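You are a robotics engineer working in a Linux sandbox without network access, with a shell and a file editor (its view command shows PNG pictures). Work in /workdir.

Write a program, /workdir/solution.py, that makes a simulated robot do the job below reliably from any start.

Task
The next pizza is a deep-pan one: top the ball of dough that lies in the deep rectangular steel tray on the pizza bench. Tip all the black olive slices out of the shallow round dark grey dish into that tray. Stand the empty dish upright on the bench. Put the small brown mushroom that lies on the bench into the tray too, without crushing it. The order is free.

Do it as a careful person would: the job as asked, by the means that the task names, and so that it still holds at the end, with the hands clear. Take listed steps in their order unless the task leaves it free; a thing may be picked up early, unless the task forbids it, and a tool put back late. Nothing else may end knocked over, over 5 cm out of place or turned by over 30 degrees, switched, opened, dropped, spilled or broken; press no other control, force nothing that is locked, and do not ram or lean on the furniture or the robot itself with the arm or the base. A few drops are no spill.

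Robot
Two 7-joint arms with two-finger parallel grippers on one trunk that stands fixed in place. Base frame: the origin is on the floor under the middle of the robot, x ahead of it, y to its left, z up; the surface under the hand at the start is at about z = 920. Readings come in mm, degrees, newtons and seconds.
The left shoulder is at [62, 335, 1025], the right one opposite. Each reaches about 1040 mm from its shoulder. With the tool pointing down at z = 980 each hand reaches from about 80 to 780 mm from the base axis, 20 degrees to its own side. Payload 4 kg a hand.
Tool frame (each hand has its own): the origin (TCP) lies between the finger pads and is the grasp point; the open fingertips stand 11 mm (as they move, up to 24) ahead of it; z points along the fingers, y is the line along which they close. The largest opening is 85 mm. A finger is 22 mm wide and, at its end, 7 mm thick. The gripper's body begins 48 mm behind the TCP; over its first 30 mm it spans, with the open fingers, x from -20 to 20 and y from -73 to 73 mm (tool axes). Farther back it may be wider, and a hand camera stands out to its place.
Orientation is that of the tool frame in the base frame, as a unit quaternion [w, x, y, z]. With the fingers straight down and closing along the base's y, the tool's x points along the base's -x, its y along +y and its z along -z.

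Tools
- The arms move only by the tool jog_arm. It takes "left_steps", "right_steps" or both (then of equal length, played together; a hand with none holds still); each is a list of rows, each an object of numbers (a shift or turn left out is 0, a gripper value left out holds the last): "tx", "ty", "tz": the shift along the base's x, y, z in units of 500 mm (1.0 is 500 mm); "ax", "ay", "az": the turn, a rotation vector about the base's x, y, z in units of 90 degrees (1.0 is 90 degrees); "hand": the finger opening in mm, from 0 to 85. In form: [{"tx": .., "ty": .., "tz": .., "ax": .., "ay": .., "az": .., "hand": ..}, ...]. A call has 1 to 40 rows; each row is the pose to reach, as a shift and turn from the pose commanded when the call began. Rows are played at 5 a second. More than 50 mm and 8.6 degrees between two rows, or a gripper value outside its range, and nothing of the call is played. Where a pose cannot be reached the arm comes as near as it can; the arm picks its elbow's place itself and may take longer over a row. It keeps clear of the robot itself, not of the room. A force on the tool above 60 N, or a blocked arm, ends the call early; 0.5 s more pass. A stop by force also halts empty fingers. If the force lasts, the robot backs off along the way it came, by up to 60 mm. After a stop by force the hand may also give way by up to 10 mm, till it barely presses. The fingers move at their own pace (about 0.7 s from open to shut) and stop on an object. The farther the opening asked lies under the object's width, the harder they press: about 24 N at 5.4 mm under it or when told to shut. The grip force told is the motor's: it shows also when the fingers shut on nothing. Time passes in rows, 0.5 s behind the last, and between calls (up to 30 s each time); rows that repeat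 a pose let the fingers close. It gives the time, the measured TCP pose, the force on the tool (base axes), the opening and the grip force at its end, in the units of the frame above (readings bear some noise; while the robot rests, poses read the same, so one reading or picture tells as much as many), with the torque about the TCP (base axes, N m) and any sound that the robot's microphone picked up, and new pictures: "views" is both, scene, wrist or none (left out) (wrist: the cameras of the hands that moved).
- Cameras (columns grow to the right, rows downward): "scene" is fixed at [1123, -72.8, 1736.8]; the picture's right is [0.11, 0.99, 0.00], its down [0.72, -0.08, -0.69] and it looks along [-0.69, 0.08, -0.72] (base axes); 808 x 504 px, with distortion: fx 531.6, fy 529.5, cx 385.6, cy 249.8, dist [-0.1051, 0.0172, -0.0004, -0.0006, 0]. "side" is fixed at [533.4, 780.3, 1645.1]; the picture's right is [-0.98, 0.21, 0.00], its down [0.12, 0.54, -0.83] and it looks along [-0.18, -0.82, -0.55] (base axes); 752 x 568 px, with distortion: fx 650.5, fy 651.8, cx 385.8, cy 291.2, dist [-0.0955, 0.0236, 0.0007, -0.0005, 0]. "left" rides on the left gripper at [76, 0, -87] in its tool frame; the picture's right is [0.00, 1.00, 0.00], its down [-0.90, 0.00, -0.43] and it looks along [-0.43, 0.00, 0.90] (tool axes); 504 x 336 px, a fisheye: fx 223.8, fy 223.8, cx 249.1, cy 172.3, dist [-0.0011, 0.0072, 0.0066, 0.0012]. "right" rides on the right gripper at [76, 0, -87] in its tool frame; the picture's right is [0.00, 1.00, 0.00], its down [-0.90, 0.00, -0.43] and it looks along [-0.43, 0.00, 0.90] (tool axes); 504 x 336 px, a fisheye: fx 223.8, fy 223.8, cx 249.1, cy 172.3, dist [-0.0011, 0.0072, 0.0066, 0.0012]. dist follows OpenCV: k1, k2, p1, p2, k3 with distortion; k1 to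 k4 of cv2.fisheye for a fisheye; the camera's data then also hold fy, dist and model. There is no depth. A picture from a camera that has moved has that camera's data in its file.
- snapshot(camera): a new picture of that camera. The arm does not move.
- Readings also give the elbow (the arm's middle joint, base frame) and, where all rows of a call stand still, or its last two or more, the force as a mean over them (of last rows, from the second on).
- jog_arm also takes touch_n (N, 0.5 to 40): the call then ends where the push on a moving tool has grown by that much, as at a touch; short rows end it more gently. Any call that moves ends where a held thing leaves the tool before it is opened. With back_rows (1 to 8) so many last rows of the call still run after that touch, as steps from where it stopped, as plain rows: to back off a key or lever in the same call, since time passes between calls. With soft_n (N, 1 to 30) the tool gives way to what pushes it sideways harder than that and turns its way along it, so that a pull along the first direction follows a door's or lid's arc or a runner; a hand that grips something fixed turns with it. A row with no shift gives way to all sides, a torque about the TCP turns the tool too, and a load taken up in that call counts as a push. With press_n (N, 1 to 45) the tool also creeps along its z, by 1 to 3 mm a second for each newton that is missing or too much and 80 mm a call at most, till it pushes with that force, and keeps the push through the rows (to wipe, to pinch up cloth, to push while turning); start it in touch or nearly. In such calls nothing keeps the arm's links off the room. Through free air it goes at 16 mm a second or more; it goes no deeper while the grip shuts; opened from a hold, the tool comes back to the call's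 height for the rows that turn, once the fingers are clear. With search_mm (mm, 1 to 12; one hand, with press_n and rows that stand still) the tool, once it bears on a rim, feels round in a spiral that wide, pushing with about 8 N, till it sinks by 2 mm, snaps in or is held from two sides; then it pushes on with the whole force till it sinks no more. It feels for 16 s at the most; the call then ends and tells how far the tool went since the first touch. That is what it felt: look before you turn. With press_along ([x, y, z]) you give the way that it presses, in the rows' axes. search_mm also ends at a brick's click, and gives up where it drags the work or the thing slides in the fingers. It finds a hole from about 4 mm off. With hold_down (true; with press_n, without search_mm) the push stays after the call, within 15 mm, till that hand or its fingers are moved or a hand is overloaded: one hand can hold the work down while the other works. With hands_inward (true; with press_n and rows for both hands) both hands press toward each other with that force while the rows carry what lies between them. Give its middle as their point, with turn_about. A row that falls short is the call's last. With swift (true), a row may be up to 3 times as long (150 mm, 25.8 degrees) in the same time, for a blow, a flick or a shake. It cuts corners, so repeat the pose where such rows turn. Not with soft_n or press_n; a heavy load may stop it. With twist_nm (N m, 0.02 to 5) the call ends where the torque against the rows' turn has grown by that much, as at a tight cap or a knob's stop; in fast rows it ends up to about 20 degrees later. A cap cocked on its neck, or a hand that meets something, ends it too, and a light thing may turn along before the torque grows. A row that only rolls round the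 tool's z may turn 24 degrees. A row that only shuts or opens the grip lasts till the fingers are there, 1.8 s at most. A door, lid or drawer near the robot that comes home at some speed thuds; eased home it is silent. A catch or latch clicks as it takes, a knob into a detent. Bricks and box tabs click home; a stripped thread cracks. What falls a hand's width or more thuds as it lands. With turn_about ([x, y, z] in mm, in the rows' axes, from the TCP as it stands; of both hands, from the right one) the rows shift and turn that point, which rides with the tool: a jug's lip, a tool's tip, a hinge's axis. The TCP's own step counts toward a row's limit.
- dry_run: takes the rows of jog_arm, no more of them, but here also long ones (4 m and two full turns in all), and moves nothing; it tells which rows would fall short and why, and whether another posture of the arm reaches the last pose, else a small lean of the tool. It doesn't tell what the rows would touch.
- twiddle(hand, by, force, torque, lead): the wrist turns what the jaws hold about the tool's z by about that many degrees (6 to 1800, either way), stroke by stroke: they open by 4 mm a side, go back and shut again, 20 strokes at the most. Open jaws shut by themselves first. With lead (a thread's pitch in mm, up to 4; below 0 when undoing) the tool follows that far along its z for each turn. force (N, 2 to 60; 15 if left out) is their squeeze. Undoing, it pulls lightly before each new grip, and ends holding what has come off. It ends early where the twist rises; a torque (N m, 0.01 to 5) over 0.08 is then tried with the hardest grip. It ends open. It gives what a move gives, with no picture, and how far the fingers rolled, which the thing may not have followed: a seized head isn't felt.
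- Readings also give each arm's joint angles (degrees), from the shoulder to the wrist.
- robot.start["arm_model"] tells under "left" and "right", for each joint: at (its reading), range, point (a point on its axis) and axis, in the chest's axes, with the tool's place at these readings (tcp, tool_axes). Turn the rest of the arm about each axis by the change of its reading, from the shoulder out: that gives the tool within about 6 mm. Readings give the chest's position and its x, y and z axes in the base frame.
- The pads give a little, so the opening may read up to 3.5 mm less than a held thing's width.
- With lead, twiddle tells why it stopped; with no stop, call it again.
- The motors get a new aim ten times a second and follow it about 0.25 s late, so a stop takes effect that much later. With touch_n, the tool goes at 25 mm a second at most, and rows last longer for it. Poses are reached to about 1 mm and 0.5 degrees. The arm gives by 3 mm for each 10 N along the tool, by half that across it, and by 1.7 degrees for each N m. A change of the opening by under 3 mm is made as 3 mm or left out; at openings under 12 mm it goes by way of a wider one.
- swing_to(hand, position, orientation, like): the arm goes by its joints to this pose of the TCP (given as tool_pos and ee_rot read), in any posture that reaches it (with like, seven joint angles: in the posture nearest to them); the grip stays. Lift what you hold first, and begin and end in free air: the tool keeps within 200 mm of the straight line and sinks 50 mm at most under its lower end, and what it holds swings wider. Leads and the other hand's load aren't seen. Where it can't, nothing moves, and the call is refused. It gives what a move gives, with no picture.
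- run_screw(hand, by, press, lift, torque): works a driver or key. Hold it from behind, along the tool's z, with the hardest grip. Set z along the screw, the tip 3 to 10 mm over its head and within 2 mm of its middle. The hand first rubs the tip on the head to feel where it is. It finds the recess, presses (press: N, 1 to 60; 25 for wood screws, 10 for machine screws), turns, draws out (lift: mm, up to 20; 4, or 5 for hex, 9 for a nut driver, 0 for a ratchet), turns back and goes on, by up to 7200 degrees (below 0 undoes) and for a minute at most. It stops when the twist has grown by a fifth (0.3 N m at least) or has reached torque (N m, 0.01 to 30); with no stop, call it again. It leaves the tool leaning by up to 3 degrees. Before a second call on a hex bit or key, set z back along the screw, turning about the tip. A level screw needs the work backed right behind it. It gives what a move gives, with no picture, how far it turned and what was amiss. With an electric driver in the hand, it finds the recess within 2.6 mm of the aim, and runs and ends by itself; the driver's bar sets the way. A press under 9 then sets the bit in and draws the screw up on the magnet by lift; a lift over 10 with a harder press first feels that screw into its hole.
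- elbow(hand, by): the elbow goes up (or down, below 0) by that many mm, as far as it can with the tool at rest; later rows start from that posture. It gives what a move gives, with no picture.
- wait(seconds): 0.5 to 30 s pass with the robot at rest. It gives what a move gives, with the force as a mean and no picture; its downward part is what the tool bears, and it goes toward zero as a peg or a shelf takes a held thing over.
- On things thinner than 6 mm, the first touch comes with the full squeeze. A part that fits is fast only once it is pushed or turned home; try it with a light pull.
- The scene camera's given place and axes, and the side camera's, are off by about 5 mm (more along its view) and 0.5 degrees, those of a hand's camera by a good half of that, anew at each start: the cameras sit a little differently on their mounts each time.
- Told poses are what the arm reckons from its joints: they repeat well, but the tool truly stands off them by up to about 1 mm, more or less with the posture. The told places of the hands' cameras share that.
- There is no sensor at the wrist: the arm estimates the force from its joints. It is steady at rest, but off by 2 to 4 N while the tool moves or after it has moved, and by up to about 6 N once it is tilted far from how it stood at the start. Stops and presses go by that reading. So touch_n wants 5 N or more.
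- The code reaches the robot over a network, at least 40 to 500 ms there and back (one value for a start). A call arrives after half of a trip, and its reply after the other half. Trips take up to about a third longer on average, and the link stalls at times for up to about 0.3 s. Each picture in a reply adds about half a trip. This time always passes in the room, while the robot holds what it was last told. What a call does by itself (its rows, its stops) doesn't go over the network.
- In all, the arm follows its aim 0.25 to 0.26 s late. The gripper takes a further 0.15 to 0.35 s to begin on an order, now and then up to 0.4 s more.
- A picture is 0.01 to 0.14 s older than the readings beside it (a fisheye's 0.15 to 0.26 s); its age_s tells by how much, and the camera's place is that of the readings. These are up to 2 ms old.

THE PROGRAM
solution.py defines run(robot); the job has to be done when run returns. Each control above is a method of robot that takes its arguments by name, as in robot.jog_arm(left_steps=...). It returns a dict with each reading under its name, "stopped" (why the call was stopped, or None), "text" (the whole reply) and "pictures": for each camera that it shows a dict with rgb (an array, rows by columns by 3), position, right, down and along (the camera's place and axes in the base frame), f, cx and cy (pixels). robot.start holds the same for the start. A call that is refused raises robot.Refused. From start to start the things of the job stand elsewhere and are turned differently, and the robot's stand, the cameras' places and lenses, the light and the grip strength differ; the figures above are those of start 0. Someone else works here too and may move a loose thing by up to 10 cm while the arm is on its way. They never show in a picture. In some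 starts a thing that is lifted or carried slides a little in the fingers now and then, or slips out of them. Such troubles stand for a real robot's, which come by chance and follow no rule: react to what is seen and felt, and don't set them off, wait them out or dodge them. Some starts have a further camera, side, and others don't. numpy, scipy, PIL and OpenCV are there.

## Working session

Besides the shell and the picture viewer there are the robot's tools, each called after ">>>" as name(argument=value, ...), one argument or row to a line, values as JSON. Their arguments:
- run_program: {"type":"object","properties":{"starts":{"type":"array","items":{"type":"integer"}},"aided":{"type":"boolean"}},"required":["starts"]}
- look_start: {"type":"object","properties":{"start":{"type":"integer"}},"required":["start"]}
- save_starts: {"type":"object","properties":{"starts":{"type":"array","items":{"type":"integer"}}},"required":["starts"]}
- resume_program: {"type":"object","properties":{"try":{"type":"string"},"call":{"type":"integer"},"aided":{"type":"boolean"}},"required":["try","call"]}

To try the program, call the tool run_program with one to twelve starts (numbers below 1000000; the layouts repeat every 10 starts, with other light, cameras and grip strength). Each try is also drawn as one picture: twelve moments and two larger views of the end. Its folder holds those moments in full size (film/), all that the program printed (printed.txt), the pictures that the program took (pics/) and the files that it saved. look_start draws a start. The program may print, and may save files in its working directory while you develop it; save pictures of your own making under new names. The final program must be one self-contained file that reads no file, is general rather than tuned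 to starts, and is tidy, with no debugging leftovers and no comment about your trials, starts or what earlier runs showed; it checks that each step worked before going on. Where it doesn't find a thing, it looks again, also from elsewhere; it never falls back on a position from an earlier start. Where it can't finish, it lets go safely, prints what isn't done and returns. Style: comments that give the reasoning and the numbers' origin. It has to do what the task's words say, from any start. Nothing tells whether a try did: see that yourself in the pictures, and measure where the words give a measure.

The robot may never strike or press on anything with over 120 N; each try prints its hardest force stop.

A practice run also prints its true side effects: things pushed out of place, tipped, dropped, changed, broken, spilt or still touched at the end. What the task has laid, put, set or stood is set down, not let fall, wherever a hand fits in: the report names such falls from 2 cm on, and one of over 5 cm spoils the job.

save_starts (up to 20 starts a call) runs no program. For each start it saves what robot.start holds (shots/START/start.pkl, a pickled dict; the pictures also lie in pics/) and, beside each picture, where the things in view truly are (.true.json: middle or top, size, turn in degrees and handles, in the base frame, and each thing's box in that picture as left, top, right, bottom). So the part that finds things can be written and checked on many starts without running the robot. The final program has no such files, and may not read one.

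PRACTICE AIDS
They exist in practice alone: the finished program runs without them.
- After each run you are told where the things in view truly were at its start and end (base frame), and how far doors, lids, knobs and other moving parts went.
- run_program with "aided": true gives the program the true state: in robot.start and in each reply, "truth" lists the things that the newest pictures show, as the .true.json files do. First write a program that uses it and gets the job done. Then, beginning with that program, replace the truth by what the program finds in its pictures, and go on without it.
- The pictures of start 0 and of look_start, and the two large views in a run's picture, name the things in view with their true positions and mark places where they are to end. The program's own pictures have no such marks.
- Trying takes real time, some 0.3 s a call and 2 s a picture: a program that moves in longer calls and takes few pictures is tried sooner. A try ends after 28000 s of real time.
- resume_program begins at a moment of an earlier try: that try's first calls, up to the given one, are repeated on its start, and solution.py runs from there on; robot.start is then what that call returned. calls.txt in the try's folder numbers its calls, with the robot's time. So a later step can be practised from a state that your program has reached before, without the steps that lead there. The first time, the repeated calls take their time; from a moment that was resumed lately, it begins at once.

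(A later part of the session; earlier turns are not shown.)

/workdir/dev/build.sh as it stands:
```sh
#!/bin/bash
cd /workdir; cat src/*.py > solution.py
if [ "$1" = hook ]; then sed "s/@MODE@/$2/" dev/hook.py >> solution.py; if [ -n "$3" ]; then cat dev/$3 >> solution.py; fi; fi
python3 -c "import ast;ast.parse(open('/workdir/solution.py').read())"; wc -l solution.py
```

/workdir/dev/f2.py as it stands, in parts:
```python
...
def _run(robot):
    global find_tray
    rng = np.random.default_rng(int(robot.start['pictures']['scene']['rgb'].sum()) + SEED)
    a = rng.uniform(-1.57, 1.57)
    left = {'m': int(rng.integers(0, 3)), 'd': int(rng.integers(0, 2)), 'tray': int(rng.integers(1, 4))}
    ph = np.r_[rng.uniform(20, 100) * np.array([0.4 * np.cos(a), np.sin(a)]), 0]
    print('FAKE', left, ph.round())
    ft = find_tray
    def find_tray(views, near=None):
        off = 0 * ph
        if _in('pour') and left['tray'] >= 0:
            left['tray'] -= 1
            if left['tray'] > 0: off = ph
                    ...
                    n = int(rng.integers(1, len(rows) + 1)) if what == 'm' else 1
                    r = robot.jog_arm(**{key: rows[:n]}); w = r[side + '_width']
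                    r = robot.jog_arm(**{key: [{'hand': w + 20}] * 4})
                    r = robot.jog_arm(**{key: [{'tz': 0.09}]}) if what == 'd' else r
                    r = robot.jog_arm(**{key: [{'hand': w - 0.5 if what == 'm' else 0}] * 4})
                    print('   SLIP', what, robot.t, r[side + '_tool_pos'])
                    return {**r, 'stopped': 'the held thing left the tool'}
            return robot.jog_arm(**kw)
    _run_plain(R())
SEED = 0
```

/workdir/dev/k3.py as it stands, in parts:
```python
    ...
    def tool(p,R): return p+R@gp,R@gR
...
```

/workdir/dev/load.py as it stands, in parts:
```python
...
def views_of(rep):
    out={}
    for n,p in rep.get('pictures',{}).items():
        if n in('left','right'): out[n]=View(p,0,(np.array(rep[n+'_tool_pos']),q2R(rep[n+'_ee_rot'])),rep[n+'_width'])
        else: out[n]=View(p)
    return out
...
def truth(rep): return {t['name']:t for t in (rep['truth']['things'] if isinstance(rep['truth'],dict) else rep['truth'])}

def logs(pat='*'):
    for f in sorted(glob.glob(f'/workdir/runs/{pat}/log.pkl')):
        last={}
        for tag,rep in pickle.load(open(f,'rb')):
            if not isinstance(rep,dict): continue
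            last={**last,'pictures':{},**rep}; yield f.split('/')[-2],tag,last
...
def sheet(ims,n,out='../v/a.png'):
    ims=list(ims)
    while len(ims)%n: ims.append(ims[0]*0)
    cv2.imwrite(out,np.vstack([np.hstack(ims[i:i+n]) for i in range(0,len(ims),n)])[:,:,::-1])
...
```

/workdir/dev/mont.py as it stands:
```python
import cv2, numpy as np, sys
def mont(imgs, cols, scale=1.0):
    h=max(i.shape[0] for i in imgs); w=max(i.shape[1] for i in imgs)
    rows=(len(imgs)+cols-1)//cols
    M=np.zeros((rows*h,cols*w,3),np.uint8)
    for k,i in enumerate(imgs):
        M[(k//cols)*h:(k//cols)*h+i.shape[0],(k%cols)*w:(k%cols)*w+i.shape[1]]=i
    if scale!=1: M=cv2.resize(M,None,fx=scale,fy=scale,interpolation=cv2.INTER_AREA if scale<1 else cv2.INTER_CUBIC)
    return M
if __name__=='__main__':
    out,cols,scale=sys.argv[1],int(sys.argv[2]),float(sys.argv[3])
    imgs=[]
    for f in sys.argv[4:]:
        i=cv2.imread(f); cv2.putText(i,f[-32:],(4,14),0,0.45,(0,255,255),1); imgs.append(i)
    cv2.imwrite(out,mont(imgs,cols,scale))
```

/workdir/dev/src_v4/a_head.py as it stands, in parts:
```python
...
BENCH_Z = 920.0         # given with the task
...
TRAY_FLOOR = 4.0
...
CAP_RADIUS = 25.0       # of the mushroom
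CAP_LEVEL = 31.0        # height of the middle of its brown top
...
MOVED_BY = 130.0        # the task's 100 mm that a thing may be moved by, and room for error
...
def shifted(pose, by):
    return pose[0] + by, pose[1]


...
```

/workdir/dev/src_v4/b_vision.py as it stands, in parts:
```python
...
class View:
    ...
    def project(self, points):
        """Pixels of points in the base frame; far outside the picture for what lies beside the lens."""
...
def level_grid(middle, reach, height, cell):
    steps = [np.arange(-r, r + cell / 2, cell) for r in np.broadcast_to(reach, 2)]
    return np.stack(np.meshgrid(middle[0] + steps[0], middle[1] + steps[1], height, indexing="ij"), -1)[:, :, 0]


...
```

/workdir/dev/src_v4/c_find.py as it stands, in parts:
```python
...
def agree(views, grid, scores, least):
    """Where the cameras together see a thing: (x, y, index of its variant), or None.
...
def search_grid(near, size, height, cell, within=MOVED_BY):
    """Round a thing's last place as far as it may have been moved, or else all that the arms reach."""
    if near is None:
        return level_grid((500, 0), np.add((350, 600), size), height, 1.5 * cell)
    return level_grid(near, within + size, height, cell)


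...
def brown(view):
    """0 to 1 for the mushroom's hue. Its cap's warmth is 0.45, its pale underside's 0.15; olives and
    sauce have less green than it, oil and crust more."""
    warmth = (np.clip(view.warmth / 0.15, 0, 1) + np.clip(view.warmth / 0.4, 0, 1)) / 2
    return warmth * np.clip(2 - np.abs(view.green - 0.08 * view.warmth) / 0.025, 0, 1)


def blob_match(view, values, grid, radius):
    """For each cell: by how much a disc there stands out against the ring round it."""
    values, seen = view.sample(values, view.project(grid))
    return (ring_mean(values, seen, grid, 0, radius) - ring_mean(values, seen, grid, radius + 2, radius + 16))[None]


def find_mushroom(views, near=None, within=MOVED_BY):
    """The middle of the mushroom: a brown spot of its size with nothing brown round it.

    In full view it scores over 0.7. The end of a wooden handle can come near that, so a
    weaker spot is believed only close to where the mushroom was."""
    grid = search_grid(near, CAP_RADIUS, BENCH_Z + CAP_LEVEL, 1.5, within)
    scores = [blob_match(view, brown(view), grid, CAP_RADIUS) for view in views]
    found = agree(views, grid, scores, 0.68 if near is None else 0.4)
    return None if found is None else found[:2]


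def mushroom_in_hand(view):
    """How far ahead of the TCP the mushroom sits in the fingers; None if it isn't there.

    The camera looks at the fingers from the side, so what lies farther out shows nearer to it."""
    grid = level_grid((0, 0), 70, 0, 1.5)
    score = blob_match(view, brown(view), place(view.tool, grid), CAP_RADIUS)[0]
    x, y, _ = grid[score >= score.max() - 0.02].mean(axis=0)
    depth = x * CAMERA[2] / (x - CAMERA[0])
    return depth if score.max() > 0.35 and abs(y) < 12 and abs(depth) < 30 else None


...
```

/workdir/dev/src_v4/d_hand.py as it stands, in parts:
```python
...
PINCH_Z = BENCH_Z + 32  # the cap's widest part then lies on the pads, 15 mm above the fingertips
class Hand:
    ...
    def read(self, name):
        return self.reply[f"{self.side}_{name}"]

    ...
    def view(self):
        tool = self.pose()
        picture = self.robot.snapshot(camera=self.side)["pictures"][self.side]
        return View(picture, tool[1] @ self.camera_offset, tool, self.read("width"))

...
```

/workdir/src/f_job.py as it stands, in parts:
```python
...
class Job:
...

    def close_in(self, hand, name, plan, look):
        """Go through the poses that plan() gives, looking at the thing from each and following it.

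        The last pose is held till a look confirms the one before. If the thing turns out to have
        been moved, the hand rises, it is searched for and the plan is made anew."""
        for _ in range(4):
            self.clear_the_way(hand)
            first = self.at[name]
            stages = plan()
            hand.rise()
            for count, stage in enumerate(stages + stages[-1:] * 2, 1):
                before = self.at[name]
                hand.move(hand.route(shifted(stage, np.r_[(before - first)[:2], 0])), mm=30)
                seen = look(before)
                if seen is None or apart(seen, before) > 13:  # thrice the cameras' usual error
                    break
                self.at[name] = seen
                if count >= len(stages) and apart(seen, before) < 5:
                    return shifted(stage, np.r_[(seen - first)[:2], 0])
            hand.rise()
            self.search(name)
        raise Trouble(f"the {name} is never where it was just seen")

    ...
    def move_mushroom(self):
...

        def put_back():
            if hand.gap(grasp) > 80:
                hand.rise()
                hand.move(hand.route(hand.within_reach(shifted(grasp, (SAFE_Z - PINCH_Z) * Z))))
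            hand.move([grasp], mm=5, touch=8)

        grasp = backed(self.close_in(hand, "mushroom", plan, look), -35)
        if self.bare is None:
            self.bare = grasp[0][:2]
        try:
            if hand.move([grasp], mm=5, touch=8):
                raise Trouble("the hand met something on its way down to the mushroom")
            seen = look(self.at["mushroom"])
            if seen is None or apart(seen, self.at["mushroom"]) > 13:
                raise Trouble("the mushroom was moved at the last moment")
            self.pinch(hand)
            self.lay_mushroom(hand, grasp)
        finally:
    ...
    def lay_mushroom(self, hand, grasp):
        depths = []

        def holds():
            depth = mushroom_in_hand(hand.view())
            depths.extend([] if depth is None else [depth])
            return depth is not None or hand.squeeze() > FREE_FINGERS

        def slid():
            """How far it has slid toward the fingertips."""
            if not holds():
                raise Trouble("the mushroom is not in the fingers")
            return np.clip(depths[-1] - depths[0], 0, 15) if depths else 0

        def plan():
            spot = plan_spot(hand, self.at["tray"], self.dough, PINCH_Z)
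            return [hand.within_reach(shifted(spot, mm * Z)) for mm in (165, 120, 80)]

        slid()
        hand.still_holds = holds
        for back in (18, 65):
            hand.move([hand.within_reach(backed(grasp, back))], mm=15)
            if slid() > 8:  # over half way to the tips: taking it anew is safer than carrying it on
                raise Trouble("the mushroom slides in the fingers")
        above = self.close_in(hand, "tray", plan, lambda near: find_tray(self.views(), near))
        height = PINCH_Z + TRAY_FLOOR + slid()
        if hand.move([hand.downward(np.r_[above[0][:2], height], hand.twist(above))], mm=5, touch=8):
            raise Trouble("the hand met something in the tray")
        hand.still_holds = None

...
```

>>> run_program(
  starts=[20,21,22,23,24,25,26,27,28,29],
  aided=true,
)

```text
start 20: the program ran to its end; ended at 278 s after 193 calls; force stops 0; side effects: none; picture: runs/044_start20/film.png
truly, at the start (base frame, mm): stoneware dish middle [376.0, -92.0, 943.0], turned 98.0 degrees; dough tray middle [660.0, -30.0, 970.0], turned 90.0 degrees; pizza bench top [677.0, -360.0, 920.0], turned 90.0 degrees; mushroom middle [316.0, 215.0, 942.0], turned -165.0 degrees
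truly, at the end (base frame, mm): stoneware dish middle [399.0, -90.0, 943.0], turned 91.0 degrees; dough tray middle [660.0, -30.0, 970.0], turned 90.0 degrees; pizza bench top [677.0, -360.0, 920.0], turned 90.0 degrees; mushroom middle [605.0, 32.0, 946.0], turned -67.0 degrees; sauce ladle middle [365.0, 460.0, 950.0], turned 98.0 degrees; serving spoon middle [455.0, 450.0, 931.0], turned 93.0 degrees; kitchen scale tare button middle [549.0, 420.0, 939.0], slid to -0.0 (shut 0.0, open 2.0); baking paper middle [565.0, -403.0, 924.0], its own corners [[732.0, -565.0, 971.0], [733.0, -247.0, 970.0], [388.0, -228.0, 920.0], [388.0, -576.0, 921.0]], 100% lying open; pizza middle [568.0, -398.0, 923.0]; pepper strip middle [591.0, -515.0, 929.0]; kitchen scale middle [635.0, 475.0, 929.0], turned -90.0 degrees
truly, parts that move: kitchen scale tare button slides from 0 (shut) to 2 (open) mm: -0 at the start, -0 to -0 on the way, -0 at the end; top bench unit drawer slides from 0 (shut) to 475 (open) mm: 0 at the start, 0 to 0 on the way, 0 at the end
FAKE {'m': 0, 'd': 0, 'tray': 3} [ 27. -57.   0.]
Done: finding the tray with the dough
   SLIP m 49.1 [316.2, 208.6, 970.3]
Broke off: the mushroom slides in the fingers
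Done: putting the mushroom into the tray
   SLIP d 169.6 [295.8, -92.1, 999.0]
Broke off: the right hand can't reach
   MOVED tray 223.6
Done: emptying the dish into the tray and standing it back
Done: taking the left hand away
Done: taking the right hand away

start 21: the program ran to its end; ended at 289 s after 222 calls; force stops 0; side effects: none; picture: runs/044_start21/film.png
truly, at the start (base frame, mm): stoneware dish middle [350.0, -113.0, 943.0], turned 90.0 degrees; dough tray middle [610.0, -30.0, 970.0], turned 90.0 degrees; pizza bench top [627.0, -360.0, 920.0], turned 90.0 degrees; mushroom middle [337.0, 120.0, 942.0], turned 158.0 degrees
truly, at the end (base frame, mm): stoneware dish middle [372.0, -112.0, 943.0], turned 90.0 degrees; dough tray middle [610.0, -30.0, 970.0], turned 90.0 degrees; pizza bench top [627.0, -360.0, 920.0], turned 90.0 degrees; mushroom middle [565.0, 28.0, 944.0], turned -72.0 degrees; sauce ladle middle [315.0, 460.0, 950.0], turned 98.0 degrees; serving spoon middle [405.0, 450.0, 931.0], turned 93.0 degrees; kitchen scale tare button middle [499.0, 420.0, 939.0], slid to -0.0 (shut 0.0, open 2.0); baking paper middle [515.0, -403.0, 924.0], its own corners [[682.0, -565.0, 971.0], [683.0, -247.0, 970.0], [338.0, -228.0, 920.0], [338.0, -576.0, 921.0]], 100% lying open; pizza middle [518.0, -398.0, 923.0]; pepper strip middle [541.0, -515.0, 929.0]; kitchen scale middle [585.0, 475.0, 929.0], turned -90.0 degrees
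truly, parts that move: kitchen scale tare button slides from 0 (shut) to 2 (open) mm: -0 at the start, -0 to -0 on the way, -0 at the end; top bench unit drawer slides from 0 (shut) to 475 (open) mm: 0 at the start, 0 to 0 on the way, 0 at the end
FAKE {'m': 1, 'd': 0, 'tray': 3} [26. 43.  0.]
Done: finding the tray with the dough
   SLIP m 49.3 [337.7, 118.4, 982.6]
Broke off: the mushroom is not in the fingers
Done: putting the mushroom into the tray
   SLIP d 189.8 [263.2, -111.8, 1000.1]
Broke off: it slipped out of the fingers
   MOVED tray 242.8
Done: emptying the dish into the tray and standing it back
Done: taking the left hand away
Done: taking the right hand away

start 22: the program ran to its end; ended at 273 s after 213 calls; force stops 0; side effects: none; picture: runs/044_start22/film.png
truly, at the start (base frame, mm): stoneware dish middle [450.0, -63.0, 943.0], turned 90.0 degrees; dough tray middle [710.0, 20.0, 970.0], turned 90.0 degrees; pizza bench top [727.0, -310.0, 920.0], turned 90.0 degrees; mushroom middle [639.0, 264.0, 942.0], turned -174.0 degrees; baking paper middle [615.0, -353.0, 924.0], its own corners [[782.0, -515.0, 971.0], [783.0, -197.0, 970.0], [438.0, -178.0, 920.0], [438.0, -526.0, 921.0]], 100% lying open; pizza middle [618.0, -348.0, 923.0]; pepper strip middle [641.0, -465.0, 929.0]; top bench unit drawer middle [578.0, -290.0, 744.0], slid to 0.0 (shut 0.0, open 475.0)
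truly, at the end (base frame, mm): stoneware dish middle [471.0, -61.0, 943.0], turned 89.0 degrees; dough tray middle [710.0, 20.0, 970.0], turned 90.0 degrees; pizza bench top [727.0, -310.0, 920.0], turned 90.0 degrees; mushroom middle [669.0, 77.0, 946.0], turned 108.0 degrees; sauce ladle middle [415.0, 510.0, 950.0], turned 98.0 degrees; serving spoon middle [505.0, 500.0, 931.0], turned 93.0 degrees; kitchen scale tare button middle [599.0, 470.0, 939.0], slid to -0.0 (shut 0.0, open 2.0); baking paper middle [615.0, -353.0, 924.0], its own corners [[782.0, -515.0, 971.0], [783.0, -197.0, 970.0], [438.0, -178.0, 920.0], [438.0, -526.0, 921.0]], 100% lying open; pizza middle [618.0, -348.0, 923.0]; pepper strip middle [641.0, -465.0, 929.0]
truly, parts that move: top bench unit drawer slides from 0 (shut) to 475 (open) mm: 0 at the start, 0 to 0 on the way, 0 at the end; kitchen scale tare button slides from 0 (shut) to 2 (open) mm: -0 at the start, -0 to -0 on the way, -0 at the end
FAKE {'m': 1, 'd': 0, 'tray': 2} [ 10. -18.   0.]
Done: finding the tray with the dough
   SLIP m 61.4 [634.6, 258.9, 1016.8]
Broke off: it slipped out of the fingers
Done: putting the mushroom into the tray
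   SLIP d 177.2 [365.1, -54.8, 999.6]
Broke off: it slipped out of the fingers
   MOVED tray 219.1
Done: emptying the dish into the tray and standing it back
Done: taking the left hand away
Done: taking the right hand away

start 23: the program ran to its end; ended at 353 s after 225 calls; force stops 0; side effects: none; picture: runs/044_start23/film.png
truly, at the start (base frame, mm): stoneware dish middle [400.0, -63.0, 943.0], turned 90.0 degrees; dough tray middle [660.0, 20.0, 970.0], turned 90.0 degrees; pizza bench top [677.0, -310.0, 920.0], turned 90.0 degrees; mushroom middle [479.0, 99.0, 942.0], turned -42.0 degrees
truly, at the end (base frame, mm): stoneware dish middle [422.0, -60.0, 943.0], turned 89.0 degrees; dough tray middle [660.0, 20.0, 970.0], turned 90.0 degrees; pizza bench top [677.0, -310.0, 920.0], turned 90.0 degrees; mushroom middle [616.0, 83.0, 944.0], turned 109.0 degrees; sauce ladle middle [365.0, 510.0, 950.0], turned 98.0 degrees; serving spoon middle [455.0, 500.0, 931.0], turned 93.0 degrees; kitchen scale tare button middle [549.0, 470.0, 939.0], slid to -0.0 (shut 0.0, open 2.0); baking paper middle [565.0, -353.0, 924.0], its own corners [[732.0, -515.0, 971.0], [733.0, -196.0, 970.0], [388.0, -178.0, 920.0], [388.0, -526.0, 921.0]], 100% lying open; pizza middle [568.0, -348.0, 923.0]; pepper strip middle [591.0, -464.0, 929.0]; kitchen scale middle [635.0, 525.0, 929.0], turned -90.0 degrees
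truly, parts that move: kitchen scale tare button slides from 0 (shut) to 2 (open) mm: -0 at the start, -0 to -0 on the way, -0 at the end; top bench unit drawer slides from 0 (shut) to 475 (open) mm: 0 at the start, 0 to 0 on the way, 0 at the end
FAKE {'m': 1, 'd': 0, 'tray': 3} [ 2. 62.  0.]
Done: finding the tray with the dough
   SLIP m 53.6 [463.0, 92.0, 1014.3]
Broke off: it slipped out of the fingers
Done: putting the mushroom into the tray
   SLIP d 238.4 [315.0, -60.5, 1000.5]
Broke off: it slipped out of the fingers
   MOVED tray 295.7
Done: emptying the dish into the tray and standing it back
Done: taking the left hand away
Done: taking the right hand away

start 24: the program ran to its end; ended at 308 s after 265 calls; force stops 0; side effects: none; picture: runs/044_start24/film.png
truly, at the start (base frame, mm): stoneware dish middle [395.0, -13.0, 943.0], turned -2.0 degrees; dough tray middle [660.0, 20.0, 970.0], turned 90.0 degrees; pizza bench top [677.0, -310.0, 920.0], turned 90.0 degrees; mushroom middle [587.0, 264.0, 942.0], turned 2.0 degrees
truly, at the end (base frame, mm): stoneware dish middle [402.0, -16.0, 943.0], turned -7.0 degrees; dough tray middle [660.0, 20.0, 970.0], turned 90.0 degrees; pizza bench top [677.0, -310.0, 920.0], turned 90.0 degrees; mushroom middle [643.0, 217.0, 941.0], turned 94.0 degrees; sauce ladle middle [365.0, 510.0, 950.0], turned 98.0 degrees; serving spoon middle [455.0, 500.0, 931.0], turned 93.0 degrees; kitchen scale tare button middle [549.0, 470.0, 939.0], slid to -0.0 (shut 0.0, open 2.0); baking paper middle [565.0, -353.0, 924.0], its own corners [[732.0, -515.0, 971.0], [733.0, -197.0, 970.0], [388.0, -178.0, 920.0], [388.0, -526.0, 921.0]], 100% lying open; pizza middle [568.0,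 -348.0, 923.0]; pepper strip middle [591.0, -465.0, 929.0]; kitchen scale middle [635.0, 525.0, 929.0], turned -90.0 degrees
truly, parts that move: kitchen scale tare button slides from 0 (shut) to 2 (open) mm: -0 at the start, -0 to -0 on the way, -0 at the end; top bench unit drawer slides from 0 (shut) to 475 (open) mm: 0 at the start, 0 to 0 on the way, 0 at the end
FAKE {'m': 2, 'd': 1, 'tray': 3} [19. 38.  0.]
Done: finding the tray with the dough
   SLIP m 64.1 [584.2, 266.8, 1089.2]
Broke off: it slipped out of the fingers
Broke off: the mushroom slides in the fingers
Broke off: the mushroom slides in the fingers
Broke off: the mushroom was moved at the last moment
NOT done: putting the mushroom into the tray: four attempts failed
   SLIP d 222.1 [312.0, -15.0, 1029.5]
Broke off: it slipped out of the fingers
   MOVED tray 261.3
Done: emptying the dish into the tray and standing it back
Done: taking the left hand away
Done: taking the right hand away

start 25: the program ran to its end; ended at 396 s after 255 calls; force stops 0; side effects: none; picture: runs/044_start25/film.png
truly, at the start (base frame, mm): stoneware dish middle [400.0, -63.0, 943.0], turned 90.0 degrees; dough tray middle [660.0, 20.0, 970.0], turned 90.0 degrees; pizza bench top [677.0, -310.0, 920.0], turned 90.0 degrees; mushroom middle [481.0, 229.0, 942.0], turned 111.0 degrees
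truly, at the end (base frame, mm): stoneware dish middle [399.0, -61.0, 943.0], turned 90.0 degrees; dough tray middle [660.0, 20.0, 970.0], turned 90.0 degrees; pizza bench top [677.0, -310.0, 920.0], turned 90.0 degrees; mushroom middle [601.0, 85.0, 945.0], turned -116.0 degrees; sauce ladle middle [365.0, 510.0, 950.0], turned 98.0 degrees; serving spoon middle [455.0, 500.0, 931.0], turned 93.0 degrees; kitchen scale tare button middle [549.0, 470.0, 939.0], slid to -0.0 (shut 0.0, open 2.0); baking paper middle [565.0, -353.0, 924.0], its own corners [[732.0, -515.0, 971.0], [733.0, -197.0, 970.0], [388.0, -178.0, 920.0], [388.0, -526.0, 921.0]], 100% lying open; pizza middle [568.0, -348.0, 923.0]; pepper strip middle [591.0, -465.0, 929.0]; kitchen scale middle [635.0, 525.0, 929.0], turned -90.0 degrees
truly, parts that move: kitchen scale tare button slides from 0 (shut) to 2 (open) mm: -0 at the start, -0 to -0 on the way, -0 at the end; top bench unit drawer slides from 0 (shut) to 475 (open) mm: 0 at the start, 0 to 0 on the way, 0 at the end
FAKE {'m': 2, 'd': 1, 'tray': 2} [  2. -66.   0.]
Done: finding the tray with the dough
   SLIP m 81.4 [480.7, 227.1, 1040.9]
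Broke off: it slipped out of the fingers
   outlook 201.9 mushroom_is_in_tray/search/outlooks/swing
   outlook 206.4 mushroom_is_in_tray/search/outlooks/park/swing
   outlook 208.1 mushroom_is_in_tray/search/outlooks/swing
   outlook 212.3 mushroom_is_in_tray/search/outlooks/park/swing
   outlook 215.8 mushroom_is_in_tray/search/outlooks/swing
   outlook 220.6 mushroom_is_in_tray/search/outlooks/park/swing
   outlook 223.4 mushroom_is_in_tray/search/outlooks/swing
   outlook 228.4 mushroom_is_in_tray/search/outlooks/park/swing
   outlook 229.8 mushroom_is_in_tray/search/outlooks/swing
   outlook 233.1 mushroom_is_in_tray/search/outlooks/park/swing
   outlook 234.5 mushroom_is_in_tray/search/outlooks/swing
   outlook 237.9 mushroom_is_in_tray/search/outlooks/park/swing
NOT done: putting the mushroom into the tray: the mushroom can't be found
   SLIP d 279.8 [313.7, -64.0, 1028.9]
Broke off: it slipped out of the fingers
   MOVED tray 332.1
Done: emptying the dish into the tray and standing it back
Done: taking the left hand away
Done: taking the right hand away

start 26: the program ran to its end; ended at 269 s after 225 calls; force stops 0; side effects: none; picture: runs/044_start26/film.png
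truly, at the start (base frame, mm): stoneware dish middle [350.0, -63.0, 943.0], turned 90.0 degrees; dough tray middle [610.0, 20.0, 970.0], turned 90.0 degrees; pizza bench top [627.0, -310.0, 920.0], turned 90.0 degrees; mushroom middle [420.0, 89.0, 942.0], turned -61.0 degrees; pizza middle [518.0, -348.0, 923.0]; baking paper middle [515.0, -353.0, 924.0], its own corners [[682.0, -515.0, 971.0], [683.0, -197.0, 970.0], [338.0, -178.0, 920.0], [338.0, -526.0, 921.0]], 100% lying open; dough ball middle [640.0, 20.0, 944.0]
truly, at the end (base frame, mm): stoneware dish middle [354.0, -64.0, 943.0], turned 90.0 degrees; dough tray middle [610.0, 20.0, 970.0], turned 90.0 degrees; pizza bench top [627.0, -310.0, 920.0], turned 90.0 degrees; mushroom middle [586.0, 96.0, 943.0], turned 22.0 degrees; sauce ladle middle [315.0, 510.0, 950.0], turned 98.0 degrees; kitchen scale tare button middle [499.0, 470.0, 939.0], slid to -0.0 (shut 0.0, open 2.0); baking paper middle [515.0, -353.0, 924.0], its own corners [[682.0, -515.0, 971.0], [683.0, -197.0, 970.0], [338.0, -178.0, 920.0], [338.0, -526.0, 921.0]], 100% lying open; pizza middle [518.0, -348.0, 923.0]; serving spoon middle [405.0, 500.0, 931.0], turned 93.0 degrees; pepper strip middle [541.0, -465.0, 929.0]; kitchen scale middle [585.0, 525.0, 929.0], turned -90.0 degrees
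truly, parts that move: kitchen scale tare button slides from 0 (shut) to 2 (open) mm: -0 at the start, -0 to -0 on the way, -0 at the end; top bench unit drawer slides from 0 (shut) to 475 (open) mm: 0 at the start, 0 to 0 on the way, 0 at the end
FAKE {'m': 0, 'd': 0, 'tray': 2} [ 2. 29.  0.]
Done: finding the tray with the dough
   SLIP m 54.2 [419.5, 88.0, 969.9]
Broke off: it slipped out of the fingers
Done: putting the mushroom into the tray
   SLIP d 180.3 [265.4, -61.9, 1000.7]
Broke off: it slipped out of the fingers
   MOVED tray 217.8
Done: emptying the dish into the tray and standing it back
Done: taking the left hand away
Done: taking the right hand away

start 27: the program ran to its end; ended at 251 s after 211 calls; force stops 0; side effects: none; picture: runs/044_start27/film.png
truly, at the start (base frame, mm): stoneware dish middle [354.0, 25.0, 943.0], turned -173.0 degrees; dough tray middle [610.0, 20.0, 970.0], turned 90.0 degrees; pizza bench top [627.0, -310.0, 920.0], turned 90.0 degrees; mushroom middle [278.0, 220.0, 942.0], turned 56.0 degrees; baking paper middle [515.0, -353.0, 924.0], its own corners [[682.0, -515.0, 971.0], [683.0, -197.0, 970.0], [338.0, -178.0, 920.0], [338.0, -526.0, 921.0]], 100% lying open; pizza middle [518.0, -348.0, 923.0]; pepper strip middle [541.0, -465.0, 929.0]; top bench unit drawer middle [478.0, -290.0, 744.0], slid to 0.0 (shut 0.0, open 475.0)
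truly, at the end (base frame, mm): stoneware dish middle [363.0, 28.0, 943.0], turned -169.0 degrees; dough tray middle [610.0, 20.0, 970.0], turned 90.0 degrees; pizza bench top [627.0, -310.0, 920.0], turned 90.0 degrees; mushroom middle [586.0, -53.0, 946.0], turned -113.0 degrees; sauce ladle middle [315.0, 510.0, 950.0], turned 98.0 degrees; kitchen scale tare button middle [499.0, 470.0, 939.0], slid to -0.0 (shut 0.0, open 2.0); baking paper middle [515.0, -353.0, 924.0], its own corners [[682.0, -515.0, 971.0], [683.0, -197.0, 970.0], [338.0, -178.0, 920.0], [338.0, -526.0, 921.0]], 100% lying open; pizza middle [518.0, -348.0, 923.0]; serving spoon middle [405.0, 500.0, 931.0], turned 93.0 degrees; pepper strip middle [541.0, -465.0, 929.0]; kitchen scale middle [585.0, 525.0, 929.0], turned -90.0 degrees
truly, parts that move: top bench unit drawer slides from 0 (shut) to 475 (open) mm: 0 at the start, 0 to 0 on the way, 0 at the end; kitchen scale tare button slides from 0 (shut) to 2 (open) mm: -0 at the start, -0 to -0 on the way, -0 at the end
FAKE {'m': 0, 'd': 0, 'tray': 2} [ 22. -50.   0.]
Done: finding the tray with the dough
   SLIP m 61.7 [277.9, 219.3, 961.3]
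Broke off: the mushroom slides in the fingers
Done: putting the mushroom into the tray
   SLIP d 161.8 [267.7, 28.1, 999.5]
Broke off: it slipped out of the fingers
   MOVED tray 200.1
Done: emptying the dish into the tray and standing it back
Done: taking the left hand away
Done: taking the right hand away

start 28: the program ran to its end; ended at 291 s after 232 calls; force stops 0; side effects: none; picture: runs/044_start28/film.png
truly, at the start (base frame, mm): stoneware dish middle [400.0, -113.0, 943.0], turned 90.0 degrees; dough tray middle [660.0, -30.0, 970.0], turned 90.0 degrees; pizza bench top [677.0, -360.0, 920.0], turned 90.0 degrees; mushroom middle [434.0, 214.0, 942.0], turned -161.0 degrees
truly, at the end (base frame, mm): stoneware dish middle [406.0, -113.0, 943.0], turned 90.0 degrees; dough tray middle [660.0, -30.0, 970.0], turned 90.0 degrees; pizza bench top [677.0, -360.0, 920.0], turned 90.0 degrees; mushroom middle [599.0, 29.0, 944.0], turned -105.0 degrees; sauce ladle middle [365.0, 460.0, 950.0], turned 98.0 degrees; serving spoon middle [455.0, 450.0, 931.0], turned 93.0 degrees; kitchen scale tare button middle [549.0, 420.0, 939.0], slid to -0.0 (shut 0.0, open 2.0); baking paper middle [565.0, -403.0, 924.0], its own corners [[732.0, -565.0, 971.0], [733.0, -247.0, 970.0], [388.0, -228.0, 920.0], [388.0, -576.0, 921.0]], 100% lying open; pizza middle [568.0, -398.0, 923.0]; pepper strip middle [591.0, -515.0, 929.0]; kitchen scale middle [635.0, 475.0, 929.0], turned -90.0 degrees
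truly, parts that move: kitchen scale tare button slides from 0 (shut) to 2 (open) mm: -0 at the start, -0 to -0 on the way, -0 at the end; top bench unit drawer slides from 0 (shut) to 475 (open) mm: 0 at the start, 0 to 0 on the way, 0 at the end
FAKE {'m': 2, 'd': 1, 'tray': 2} [  1. -22.   0.]
Done: finding the tray with the dough
   SLIP m 54.4 [431.6, 210.0, 1065.4]
Broke off: it slipped out of the fingers
Done: putting the mushroom into the tray
   SLIP d 203.4 [312.5, -111.6, 1028.0]
Broke off: it slipped out of the fingers
   MOVED tray 239.8
Done: emptying the dish into the tray and standing it back
Done: taking the left hand away
Done: taking the right hand away

start 29: the program ran to its end; ended at 284 s after 222 calls; force stops 0; side effects: none; picture: runs/044_start29/film.png
truly, at the start (base frame, mm): stoneware dish middle [450.0, -13.0, 943.0], turned 90.0 degrees; dough tray middle [710.0, 70.0, 970.0], turned 90.0 degrees; pizza bench top [727.0, -260.0, 920.0], turned 90.0 degrees; mushroom middle [667.0, 273.0, 942.0], turned -83.0 degrees
truly, at the end (base frame, mm): stoneware dish middle [448.0, -15.0, 943.0], turned 92.0 degrees; dough tray middle [710.0, 70.0, 970.0], turned 90.0 degrees; pizza bench top [727.0, -260.0, 920.0], turned 90.0 degrees; mushroom middle [680.0, 148.0, 946.0], turned 128.0 degrees; sauce ladle middle [415.0, 560.0, 950.0], turned 98.0 degrees; serving spoon middle [505.0, 550.0, 931.0], turned 93.0 degrees; baking paper middle [615.0, -303.0, 924.0], its own corners [[782.0, -465.0, 971.0], [783.0, -147.0, 970.0], [438.0, -128.0, 920.0], [438.0, -476.0, 921.0]], 100% lying open; kitchen scale tare button middle [599.0, 520.0, 939.0], slid to -0.0 (shut 0.0, open 2.0); pizza middle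 [618.0, -298.0, 923.0]; pepper strip middle [641.0, -415.0, 929.0]
truly, parts that move: kitchen scale tare button slides from 0 (shut) to 2 (open) mm: -0 at the start, -0 to -0 on the way, -0 at the end; top bench unit drawer slides from 0 (shut) to 475 (open) mm: 0 at the start, 0 to 0 on the way, 0 at the end
FAKE {'m': 1, 'd': 1, 'tray': 3} [ 10. -36.   0.]
Done: finding the tray with the dough
   SLIP m 62.5 [668.4, 277.4, 1016.9]
Broke off: it slipped out of the fingers
Done: putting the mushroom into the tray
   SLIP d 190.5 [362.4, -16.6, 1029.2]
Broke off: it slipped out of the fingers
   MOVED tray 235.3
Done: emptying the dish into the tray and standing it back
Done: taking the left hand away
Done: taking the right hand away
```

```bash
cd /workdir/dev; cat > t41.py <<'E'
from load import *
ims=[]
for pat in sys.argv[1:]:
  prev=None
  for run_,tag,r in logs(pat):
    if 'left' in r['pictures'] and 'mushroom' in tag and r['time_s']>60:
        T=truth(r).get('mushroom'); v=views_of(r)['left']
        if T is None: continue
        c=np.array(T['centre']); px=v.project(c[None])[0]
        if 'close_in' in tag and v.tool[0][2]>1000: continue
        if 'is_in' in tag and v.tool[0][2]>1150 and len(ims)%3: continue
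        f=find_mushroom([v],c[:2],40); g=level_grid(c,50,BENCH_Z+CAP_LEVEL,1.5); sc=blob_match(v,brown(v),g,CAP_RADIUS).max()
        d=mushroom_in_hand(v)
        im=cv2.getRectSubPix(r['pictures']['left']['rgb'],(200,200),tuple(map(float,px)))
        for k,t in enumerate([f"{run_[-2:]} {r['time_s']} {tag.split('/')[-3:-1]}",f"z{c[2]:.0f} tool{v.tool[0][2]:.0f} w{r['left_width']} s{sc:.2f}", f"{None if f is None else (f-c[:2]).round()} d{d if d is None else round(d)}"]): cv2.putText(im,t,(2,12+13*k),0,0.38,(255,255,0),1)
        ims.append(im)
print(len(ims)); sheet(ims[:48],8)
E
python3 t41.py 044_start24 044_start25
```

```text
29
```

View /workdir/v/a.png

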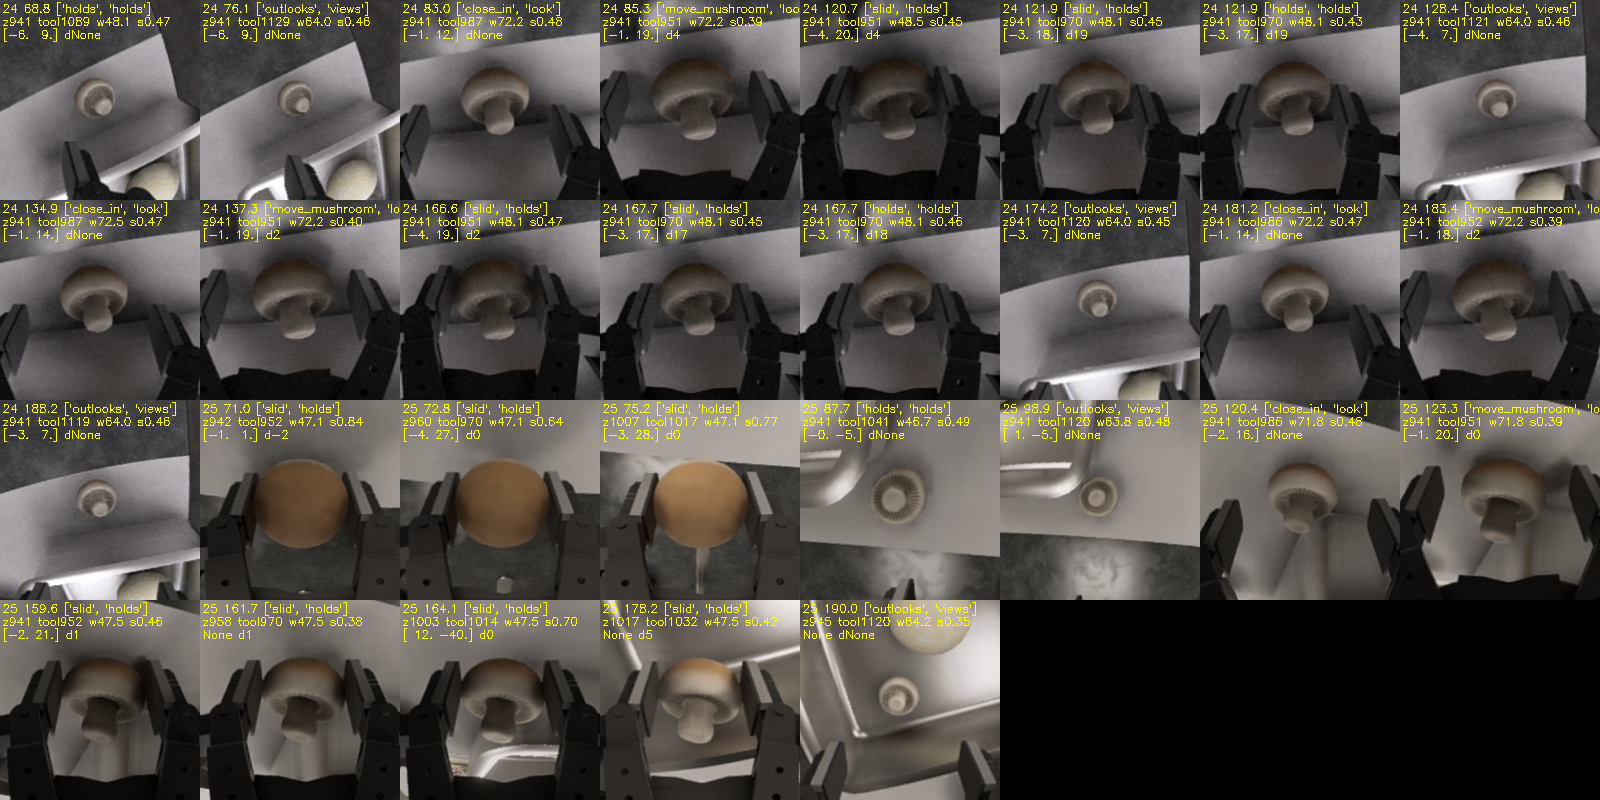

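```bash
cd /workdir/dev; cat > t42.py <<'E'
from load import *
import load
for pat in sys.argv[1:]:
  fell=False; seen=set()
  for run_,tag,r in logs(pat):
    if 'left' in r['pictures'] and 'mushroom' in tag and 'holds' not in tag and r['time_s']>66:
        T=truth(r).get('mushroom'); v=views_of(r)['left']
        if T is None: continue
        c=np.array(T['centre']); key=(run_,round(v.tool[0][2]/25),round(c[0]/30))
        if key in seen or v.tool[0][2]>1150 or 1010<v.tool[0][2]<1070: continue
        seen.add(key); o=[]
        for lev in (31,22,16):
            g=level_grid(c,55,BENCH_Z+lev,1.5); sc=blob_match(v,brown(v),g,CAP_RADIUS)[0]
            e=g[sc>=0.97*sc.max()].mean(0)-c; e[2]=0
            o.append(f"{sc.max():.2f} x{e@v.tool[1][:,0]:.0f} y{e@v.tool[1][:,1]:.0f}")
        print(run_[-2:],f"z{c[2]:.0f} tool{v.tool[0][2]:.0f}",' | '.join(o))
E
python3 t42.py 044_start22 044_start23 044_start24 044_start25 044_start28 044_start29
```

```text
22 z942 tool1120 0.94 x-4 y-2 | 0.91 x-6 y-2 | 0.89 x-8 y-2
22 z942 tool1102 0.94 x-4 y-2 | 0.91 x-7 y-2 | 0.89 x-9 y-2
22 z942 tool988 0.90 x-6 y-1 | 0.82 x-11 y-1 | 0.74 x-14 y-1
22 z942 tool951 0.77 x-8 y-1 | 0.62 x-9 y-1 | 0.57 x-11 y-1
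22 z1109 tool1116 0.65 x-50 y-19 | 0.66 x-52 y-19 | 0.67 x-52 y-19
22 z1064 tool1073 0.70 x-49 y-13 | 0.72 x-52 y-14 | 0.73 x-53 y-14
23 z940 tool1120 0.73 x0 y-1 | 0.76 x-4 y-0 | 0.77 x-7 y0
23 z940 tool1097 0.72 x1 y-1 | 0.74 x-5 y-1 | 0.75 x-9 y-0
23 z940 tool986 0.66 x1 y-1 | 0.67 x-10 y-0 | 0.66 x-18 y0
23 z940 tool952 0.56 x-6 y1 | 0.61 x-23 y-1 | 0.63 x-32 y-2
23 z1105 tool1117 0.36 x57 y21 | 0.36 x56 y21 | 0.36 x56 y22
23 z1060 tool1073 0.27 x58 y25 | 0.29 x58 y25 | 0.30 x58 y25
24 z941 tool1129 0.46 x5 y-9 | 0.48 x2 y-7 | 0.49 x1 y-5
24 z941 tool1097 0.49 x8 y-4 | 0.50 x3 y-4 | 0.51 x0 y-4
24 z941 tool987 0.48 x11 y-3 | 0.50 x4 y-3 | 0.48 x-1 y-3
24 z941 tool951 0.40 x17 y-4 | 0.43 x7 y-4 | 0.42 x1 y-4
24 z941 tool1120 0.45 x7 y-4 | 0.47 x3 y-4 | 0.48 x-0 y-4
24 z941 tool1097 0.48 x10 y-4 | 0.50 x4 y-4 | 0.50 x2 y-4
24 z941 tool986 0.47 x13 y-3 | 0.50 x5 y-4 | 0.49 x1 y-4
24 z941 tool952 0.40 x16 y-4 | 0.43 x6 y-4 | 0.42 x1 y-4
25 z941 tool1120 0.48 x5 y-0 | 0.50 x4 y-2 | 0.50 x3 y-3
25 z941 tool1097 0.49 x12 y1 | 0.50 x7 y1 | 0.50 x4 y2
25 z941 tool986 0.48 x16 y2 | 0.49 x9 y2 | 0.47 x4 y2
25 z941 tool951 0.40 x19 y4 | 0.42 x10 y3 | 0.42 x4 y2
25 z1100 tool1116 0.56 x-57 y-10 | 0.49 x-57 y-11 | 0.42 x-57 y-12
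25 z1057 tool1073 0.54 x-52 y-3 | 0.61 x-55 y-8 | 0.60 x-56 y-9
28 z940 tool1120 0.72 x5 y-2 | 0.75 x1 y-3 | 0.76 x-1 y-3
28 z940 tool1102 0.74 x3 y-3 | 0.77 x0 y-3 | 0.79 x-2 y-4
28 z940 tool987 0.65 x6 y-2 | 0.70 x0 y-2 | 0.72 x-4 y-2
28 z940 tool952 0.64 x7 y-1 | 0.67 x-2 y-1 | 0.68 x-7 y-1
28 z1103 tool1117 0.67 x-58 y-18 | 0.58 x-59 y-18 | 0.52 x-59 y-17
28 z1058 tool1071 0.79 x-55 y-21 | 0.77 x-57 y-20 | 0.73 x-58 y-20
29 z942 tool1120 0.96 x5 y1 | 0.96 x2 y1 | 0.95 x1 y1
29 z942 tool1102 0.96 x5 y1 | 0.96 x2 y1 | 0.95 x1 y2
29 z942 tool986 0.92 x5 y2 | 0.88 x-1 y2 | 0.82 x-4 y1
29 z942 tool953 0.70 x6 y1 | 0.64 x1 y2 | 0.59 x-1 y2
29 z1105 tool1116 0.71 x-53 y-6 | 0.65 x-53 y-6 | 0.60 x-53 y-6
29 z1061 tool1073 0.67 x-47 y4 | 0.69 x-50 y3 | 0.71 x-53 y3
```

```bash
cd /workdir/dev; cat > t43.py <<'E'
from load import *
out=[]
for pat in ('029_*','030_*','032_*','033_*','042_*','028_*','027_*'):
  last={}
  for run_,tag,r in logs(pat):
    if tag.startswith('move_mushroom/close_in/look'): last[run_]=r
  for run_,r in last.items():
    v=list(views_of(r).values())[0]; c=np.array(truth(r)['mushroom']['centre'])
    g=search_grid(c[:2],CAP_RADIUS,BENCH_Z+CAP_LEVEL,1.5,25)
    out.append((round(float(blob_match(v,brown(v),g,CAP_RADIUS).max()),2),run_))
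out.sort(); print(len(out),out[:8],out[-1])
E
python3 t43.py
```

```text
37 [(0.71, '030_start39'), (0.78, '042_start59'), (0.79, '033_start49'), (0.81, '033_start43'), (0.84, '030_start36'), (0.85, '030_start30'), (0.85, '032_start20'), (0.85, '033_start45')] (0.97, '033_start48')
```

```bash
cd /workdir; python3 - <<'E'
p='src/c_find.py'; s=open(p).read()
old=s[s.index("def find_mushroom("):s.index("def mushroom_in_hand(")]
new='''def find_mushroom(views, near=None, within=MOVED_BY):
    """The middle of the mushroom: a brown spot of its size with nothing brown round it.

    In full view its top scores over 0.7, its pale underside 0.35 to 0.5. The end of a wooden handle
    can come near that, so a weaker spot is believed only close to where the mushroom was."""
    grid = search_grid(near, CAP_RADIUS, BENCH_Z + CAP_LEVEL, 1.5, within)
    scores = [blob_match(view, brown(view), grid, CAP_RADIUS) for view in views]
    found = agree(views, grid, scores, 0.68 if near is None else 0.32)
    return None if found is None else found[:2]


def upside_down(view, mushroom):
    """Whether a close picture shows the mushroom's underside, as it may after a fall."""
    grid = search_grid(mushroom, CAP_RADIUS, BENCH_Z + CAP_LEVEL, 1.5, 25)
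    return blob_match(view, brown(view), grid, CAP_RADIUS).max() < 0.56


'''
s=s.replace(old,new); open(p,'w').write(s)
p='src/f_job.py'; s=open(p).read()
s=s.replace('''        if self.bare is None:
            self.bare = grasp[0][:2]
''','''        if upside_down(hand.view(), self.at["mushroom"]):
            # Its cap then lies 15 mm lower, and so farther along the camera's slanting sight.
            # The fingertips can follow it down by 6 mm before they come near the bench.
            grasp = shifted(grasp, -11 * grasp[1][:, 0] - 6 * Z)
        if self.bare is None:
            self.bare = grasp[0][:2]
''')
s=s.replace("height = PINCH_Z + TRAY_FLOOR + slid()","height = grasp[0][2] + TRAY_FLOOR + slid()")
open(p,'w').write(s)
E
cd dev; cat > t44.py <<'E'
from load import *
# best false score near the mushroom's old place and round the tray, once the mushroom is away from there
out=[]
for pat in ('042_*','033_*'):
  done=set()
  for run_,tag,r in logs(pat):
    if tag=='start': m0=np.array(truth(r)['mushroom']['centre']) if 'mushroom' in truth(r) else None; n=0; tr=np.array(truth(r)['dough tray']['centre'])
    if not r['pictures'] or m0 is None: continue
    for where,near in (('bench',m0),('tray',tr+[-45,55,0])):
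      if (where=='bench' and 'mushroom_is_in' in tag) or (where=='tray' and (tag=='start' or 'survey' in tag)):
        for name,v in views_of(r).items():
            g=search_grid(near[:2],CAP_RADIUS,BENCH_Z+CAP_LEVEL,1.5); sc=blob_match(v,brown(v),g,CAP_RADIUS)[0]
            m=np.array(truth(r).get('mushroom',{'centre':m0 if where=='tray' else tr+[-45,55,0]})['centre'])
            far=np.linalg.norm(v.project(g)-v.project(m[None])[0],axis=2)>45*v.camera['f']/np.linalg.norm(m-v.position)
            sc=sc*far; out.append((round(float(sc.max()),2),run_,where,name,g.reshape(-1,3)[sc.argmax()][:2].round().tolist()))
out.sort(reverse=True); print(len(out)); [print(o) for o in out[:25]]
E
python3 t44.py
```

```text
231
(0.42, '042_start51', 'tray', 'left', [716.0, -58.0])
(0.42, '042_start51', 'tray', 'left', [716.0, -60.0])
(0.41, '033_start41', 'tray', 'left', [714.0, -40.0])
(0.4, '042_start56', 'tray', 'right', [716.0, 34.0])
(0.4, '033_start46', 'tray', 'left', [713.0, -12.0])
(0.4, '033_start41', 'tray', 'left', [714.0, -34.0])
(0.39, '042_start56', 'tray', 'right', [716.0, 34.0])
(0.39, '042_start50', 'tray', 'left', [763.0, -55.0])
(0.39, '042_start45', 'bench', 'left', [515.0, 77.0])
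(0.39, '033_start41', 'bench', 'left', [478.0, 24.0])
(0.38, '042_start51', 'bench', 'scene', [480.0, 14.0])
(0.38, '033_start46', 'tray', 'left', [714.0, -18.0])
(0.38, '033_start45', 'bench', 'left', [514.0, 77.0])
(0.37, '042_start50', 'tray', 'left', [763.0, -54.0])
(0.36, '042_start57', 'tray', 'right', [716.0, 40.0])
(0.36, '042_start57', 'tray', 'left', [716.0, -6.0])
(0.36, '042_start57', 'tray', 'left', [716.0, -6.0])
(0.36, '042_start53', 'tray', 'side', [768.0, -48.0])
(0.36, '033_start46', 'tray', 'right', [714.0, 46.0])
(0.35, '042_start57', 'tray', 'right', [716.0, 42.0])
(0.35, '042_start53', 'tray', 'side', [768.0, -48.0])
(0.35, '042_start51', 'bench', 'side', [473.0, 46.0])
(0.35, '042_start51', 'bench', 'left', [470.0, 16.0])
(0.35, '033_start46', 'tray', 'right', [714.0, 46.0])
(0.35, '033_start41', 'bench', 'side', [472.0, 7.0])
```

```bash
cd /workdir; sed -i 's/0.68 if near is None else 0.32/0.68 if near is None else 0.4/; s/its pale underside 0.35 to 0.5\./its pale underside about 0.45./' src/c_find.py; sed -n '/^def find_mushroom/,/^def mushroom_in/p' src/c_find.py; sed -i "s/left = {'m': int(rng.integers(0, 3)), 'd': int(rng.integers(0, 2)), 'tray': int(rng.integers(1, 4))}/left = {'m': int(rng.integers(0, 3)), 'd': int(rng.integers(0, 2)), 'tray': int(rng.integers(1, 4))}; left['m'] = 2/; s/^    _run_plain(R())/    job = Job(R()); job.survey(); job.insist(job.move_mushroom, job.mushroom_is_in_tray); job.left.park()/" dev/f2.py; dev/build.sh hook "" f2.py
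```

```text
def find_mushroom(views, near=None, within=MOVED_BY):
    """The middle of the mushroom: a brown spot of its size with nothing brown round it.

    In full view its top scores over 0.7, its pale underside about 0.45. The end of a wooden handle
    can come near that, so a weaker spot is believed only close to where the mushroom was."""
    grid = search_grid(near, CAP_RADIUS, BENCH_Z + CAP_LEVEL, 1.5, within)
    scores = [blob_match(view, brown(view), grid, CAP_RADIUS) for view in views]
    found = agree(views, grid, scores, 0.68 if near is None else 0.4)
    return None if found is None else found[:2]


def upside_down(view, mushroom):
    """Whether a close picture shows the mushroom's underside, as it may after a fall."""
    grid = search_grid(mushroom, CAP_RADIUS, BENCH_Z + CAP_LEVEL, 1.5, 25)
    return blob_match(view, brown(view), grid, CAP_RADIUS).max() < 0.56


def mushroom_in_hand(view):
1131 solution.py
```

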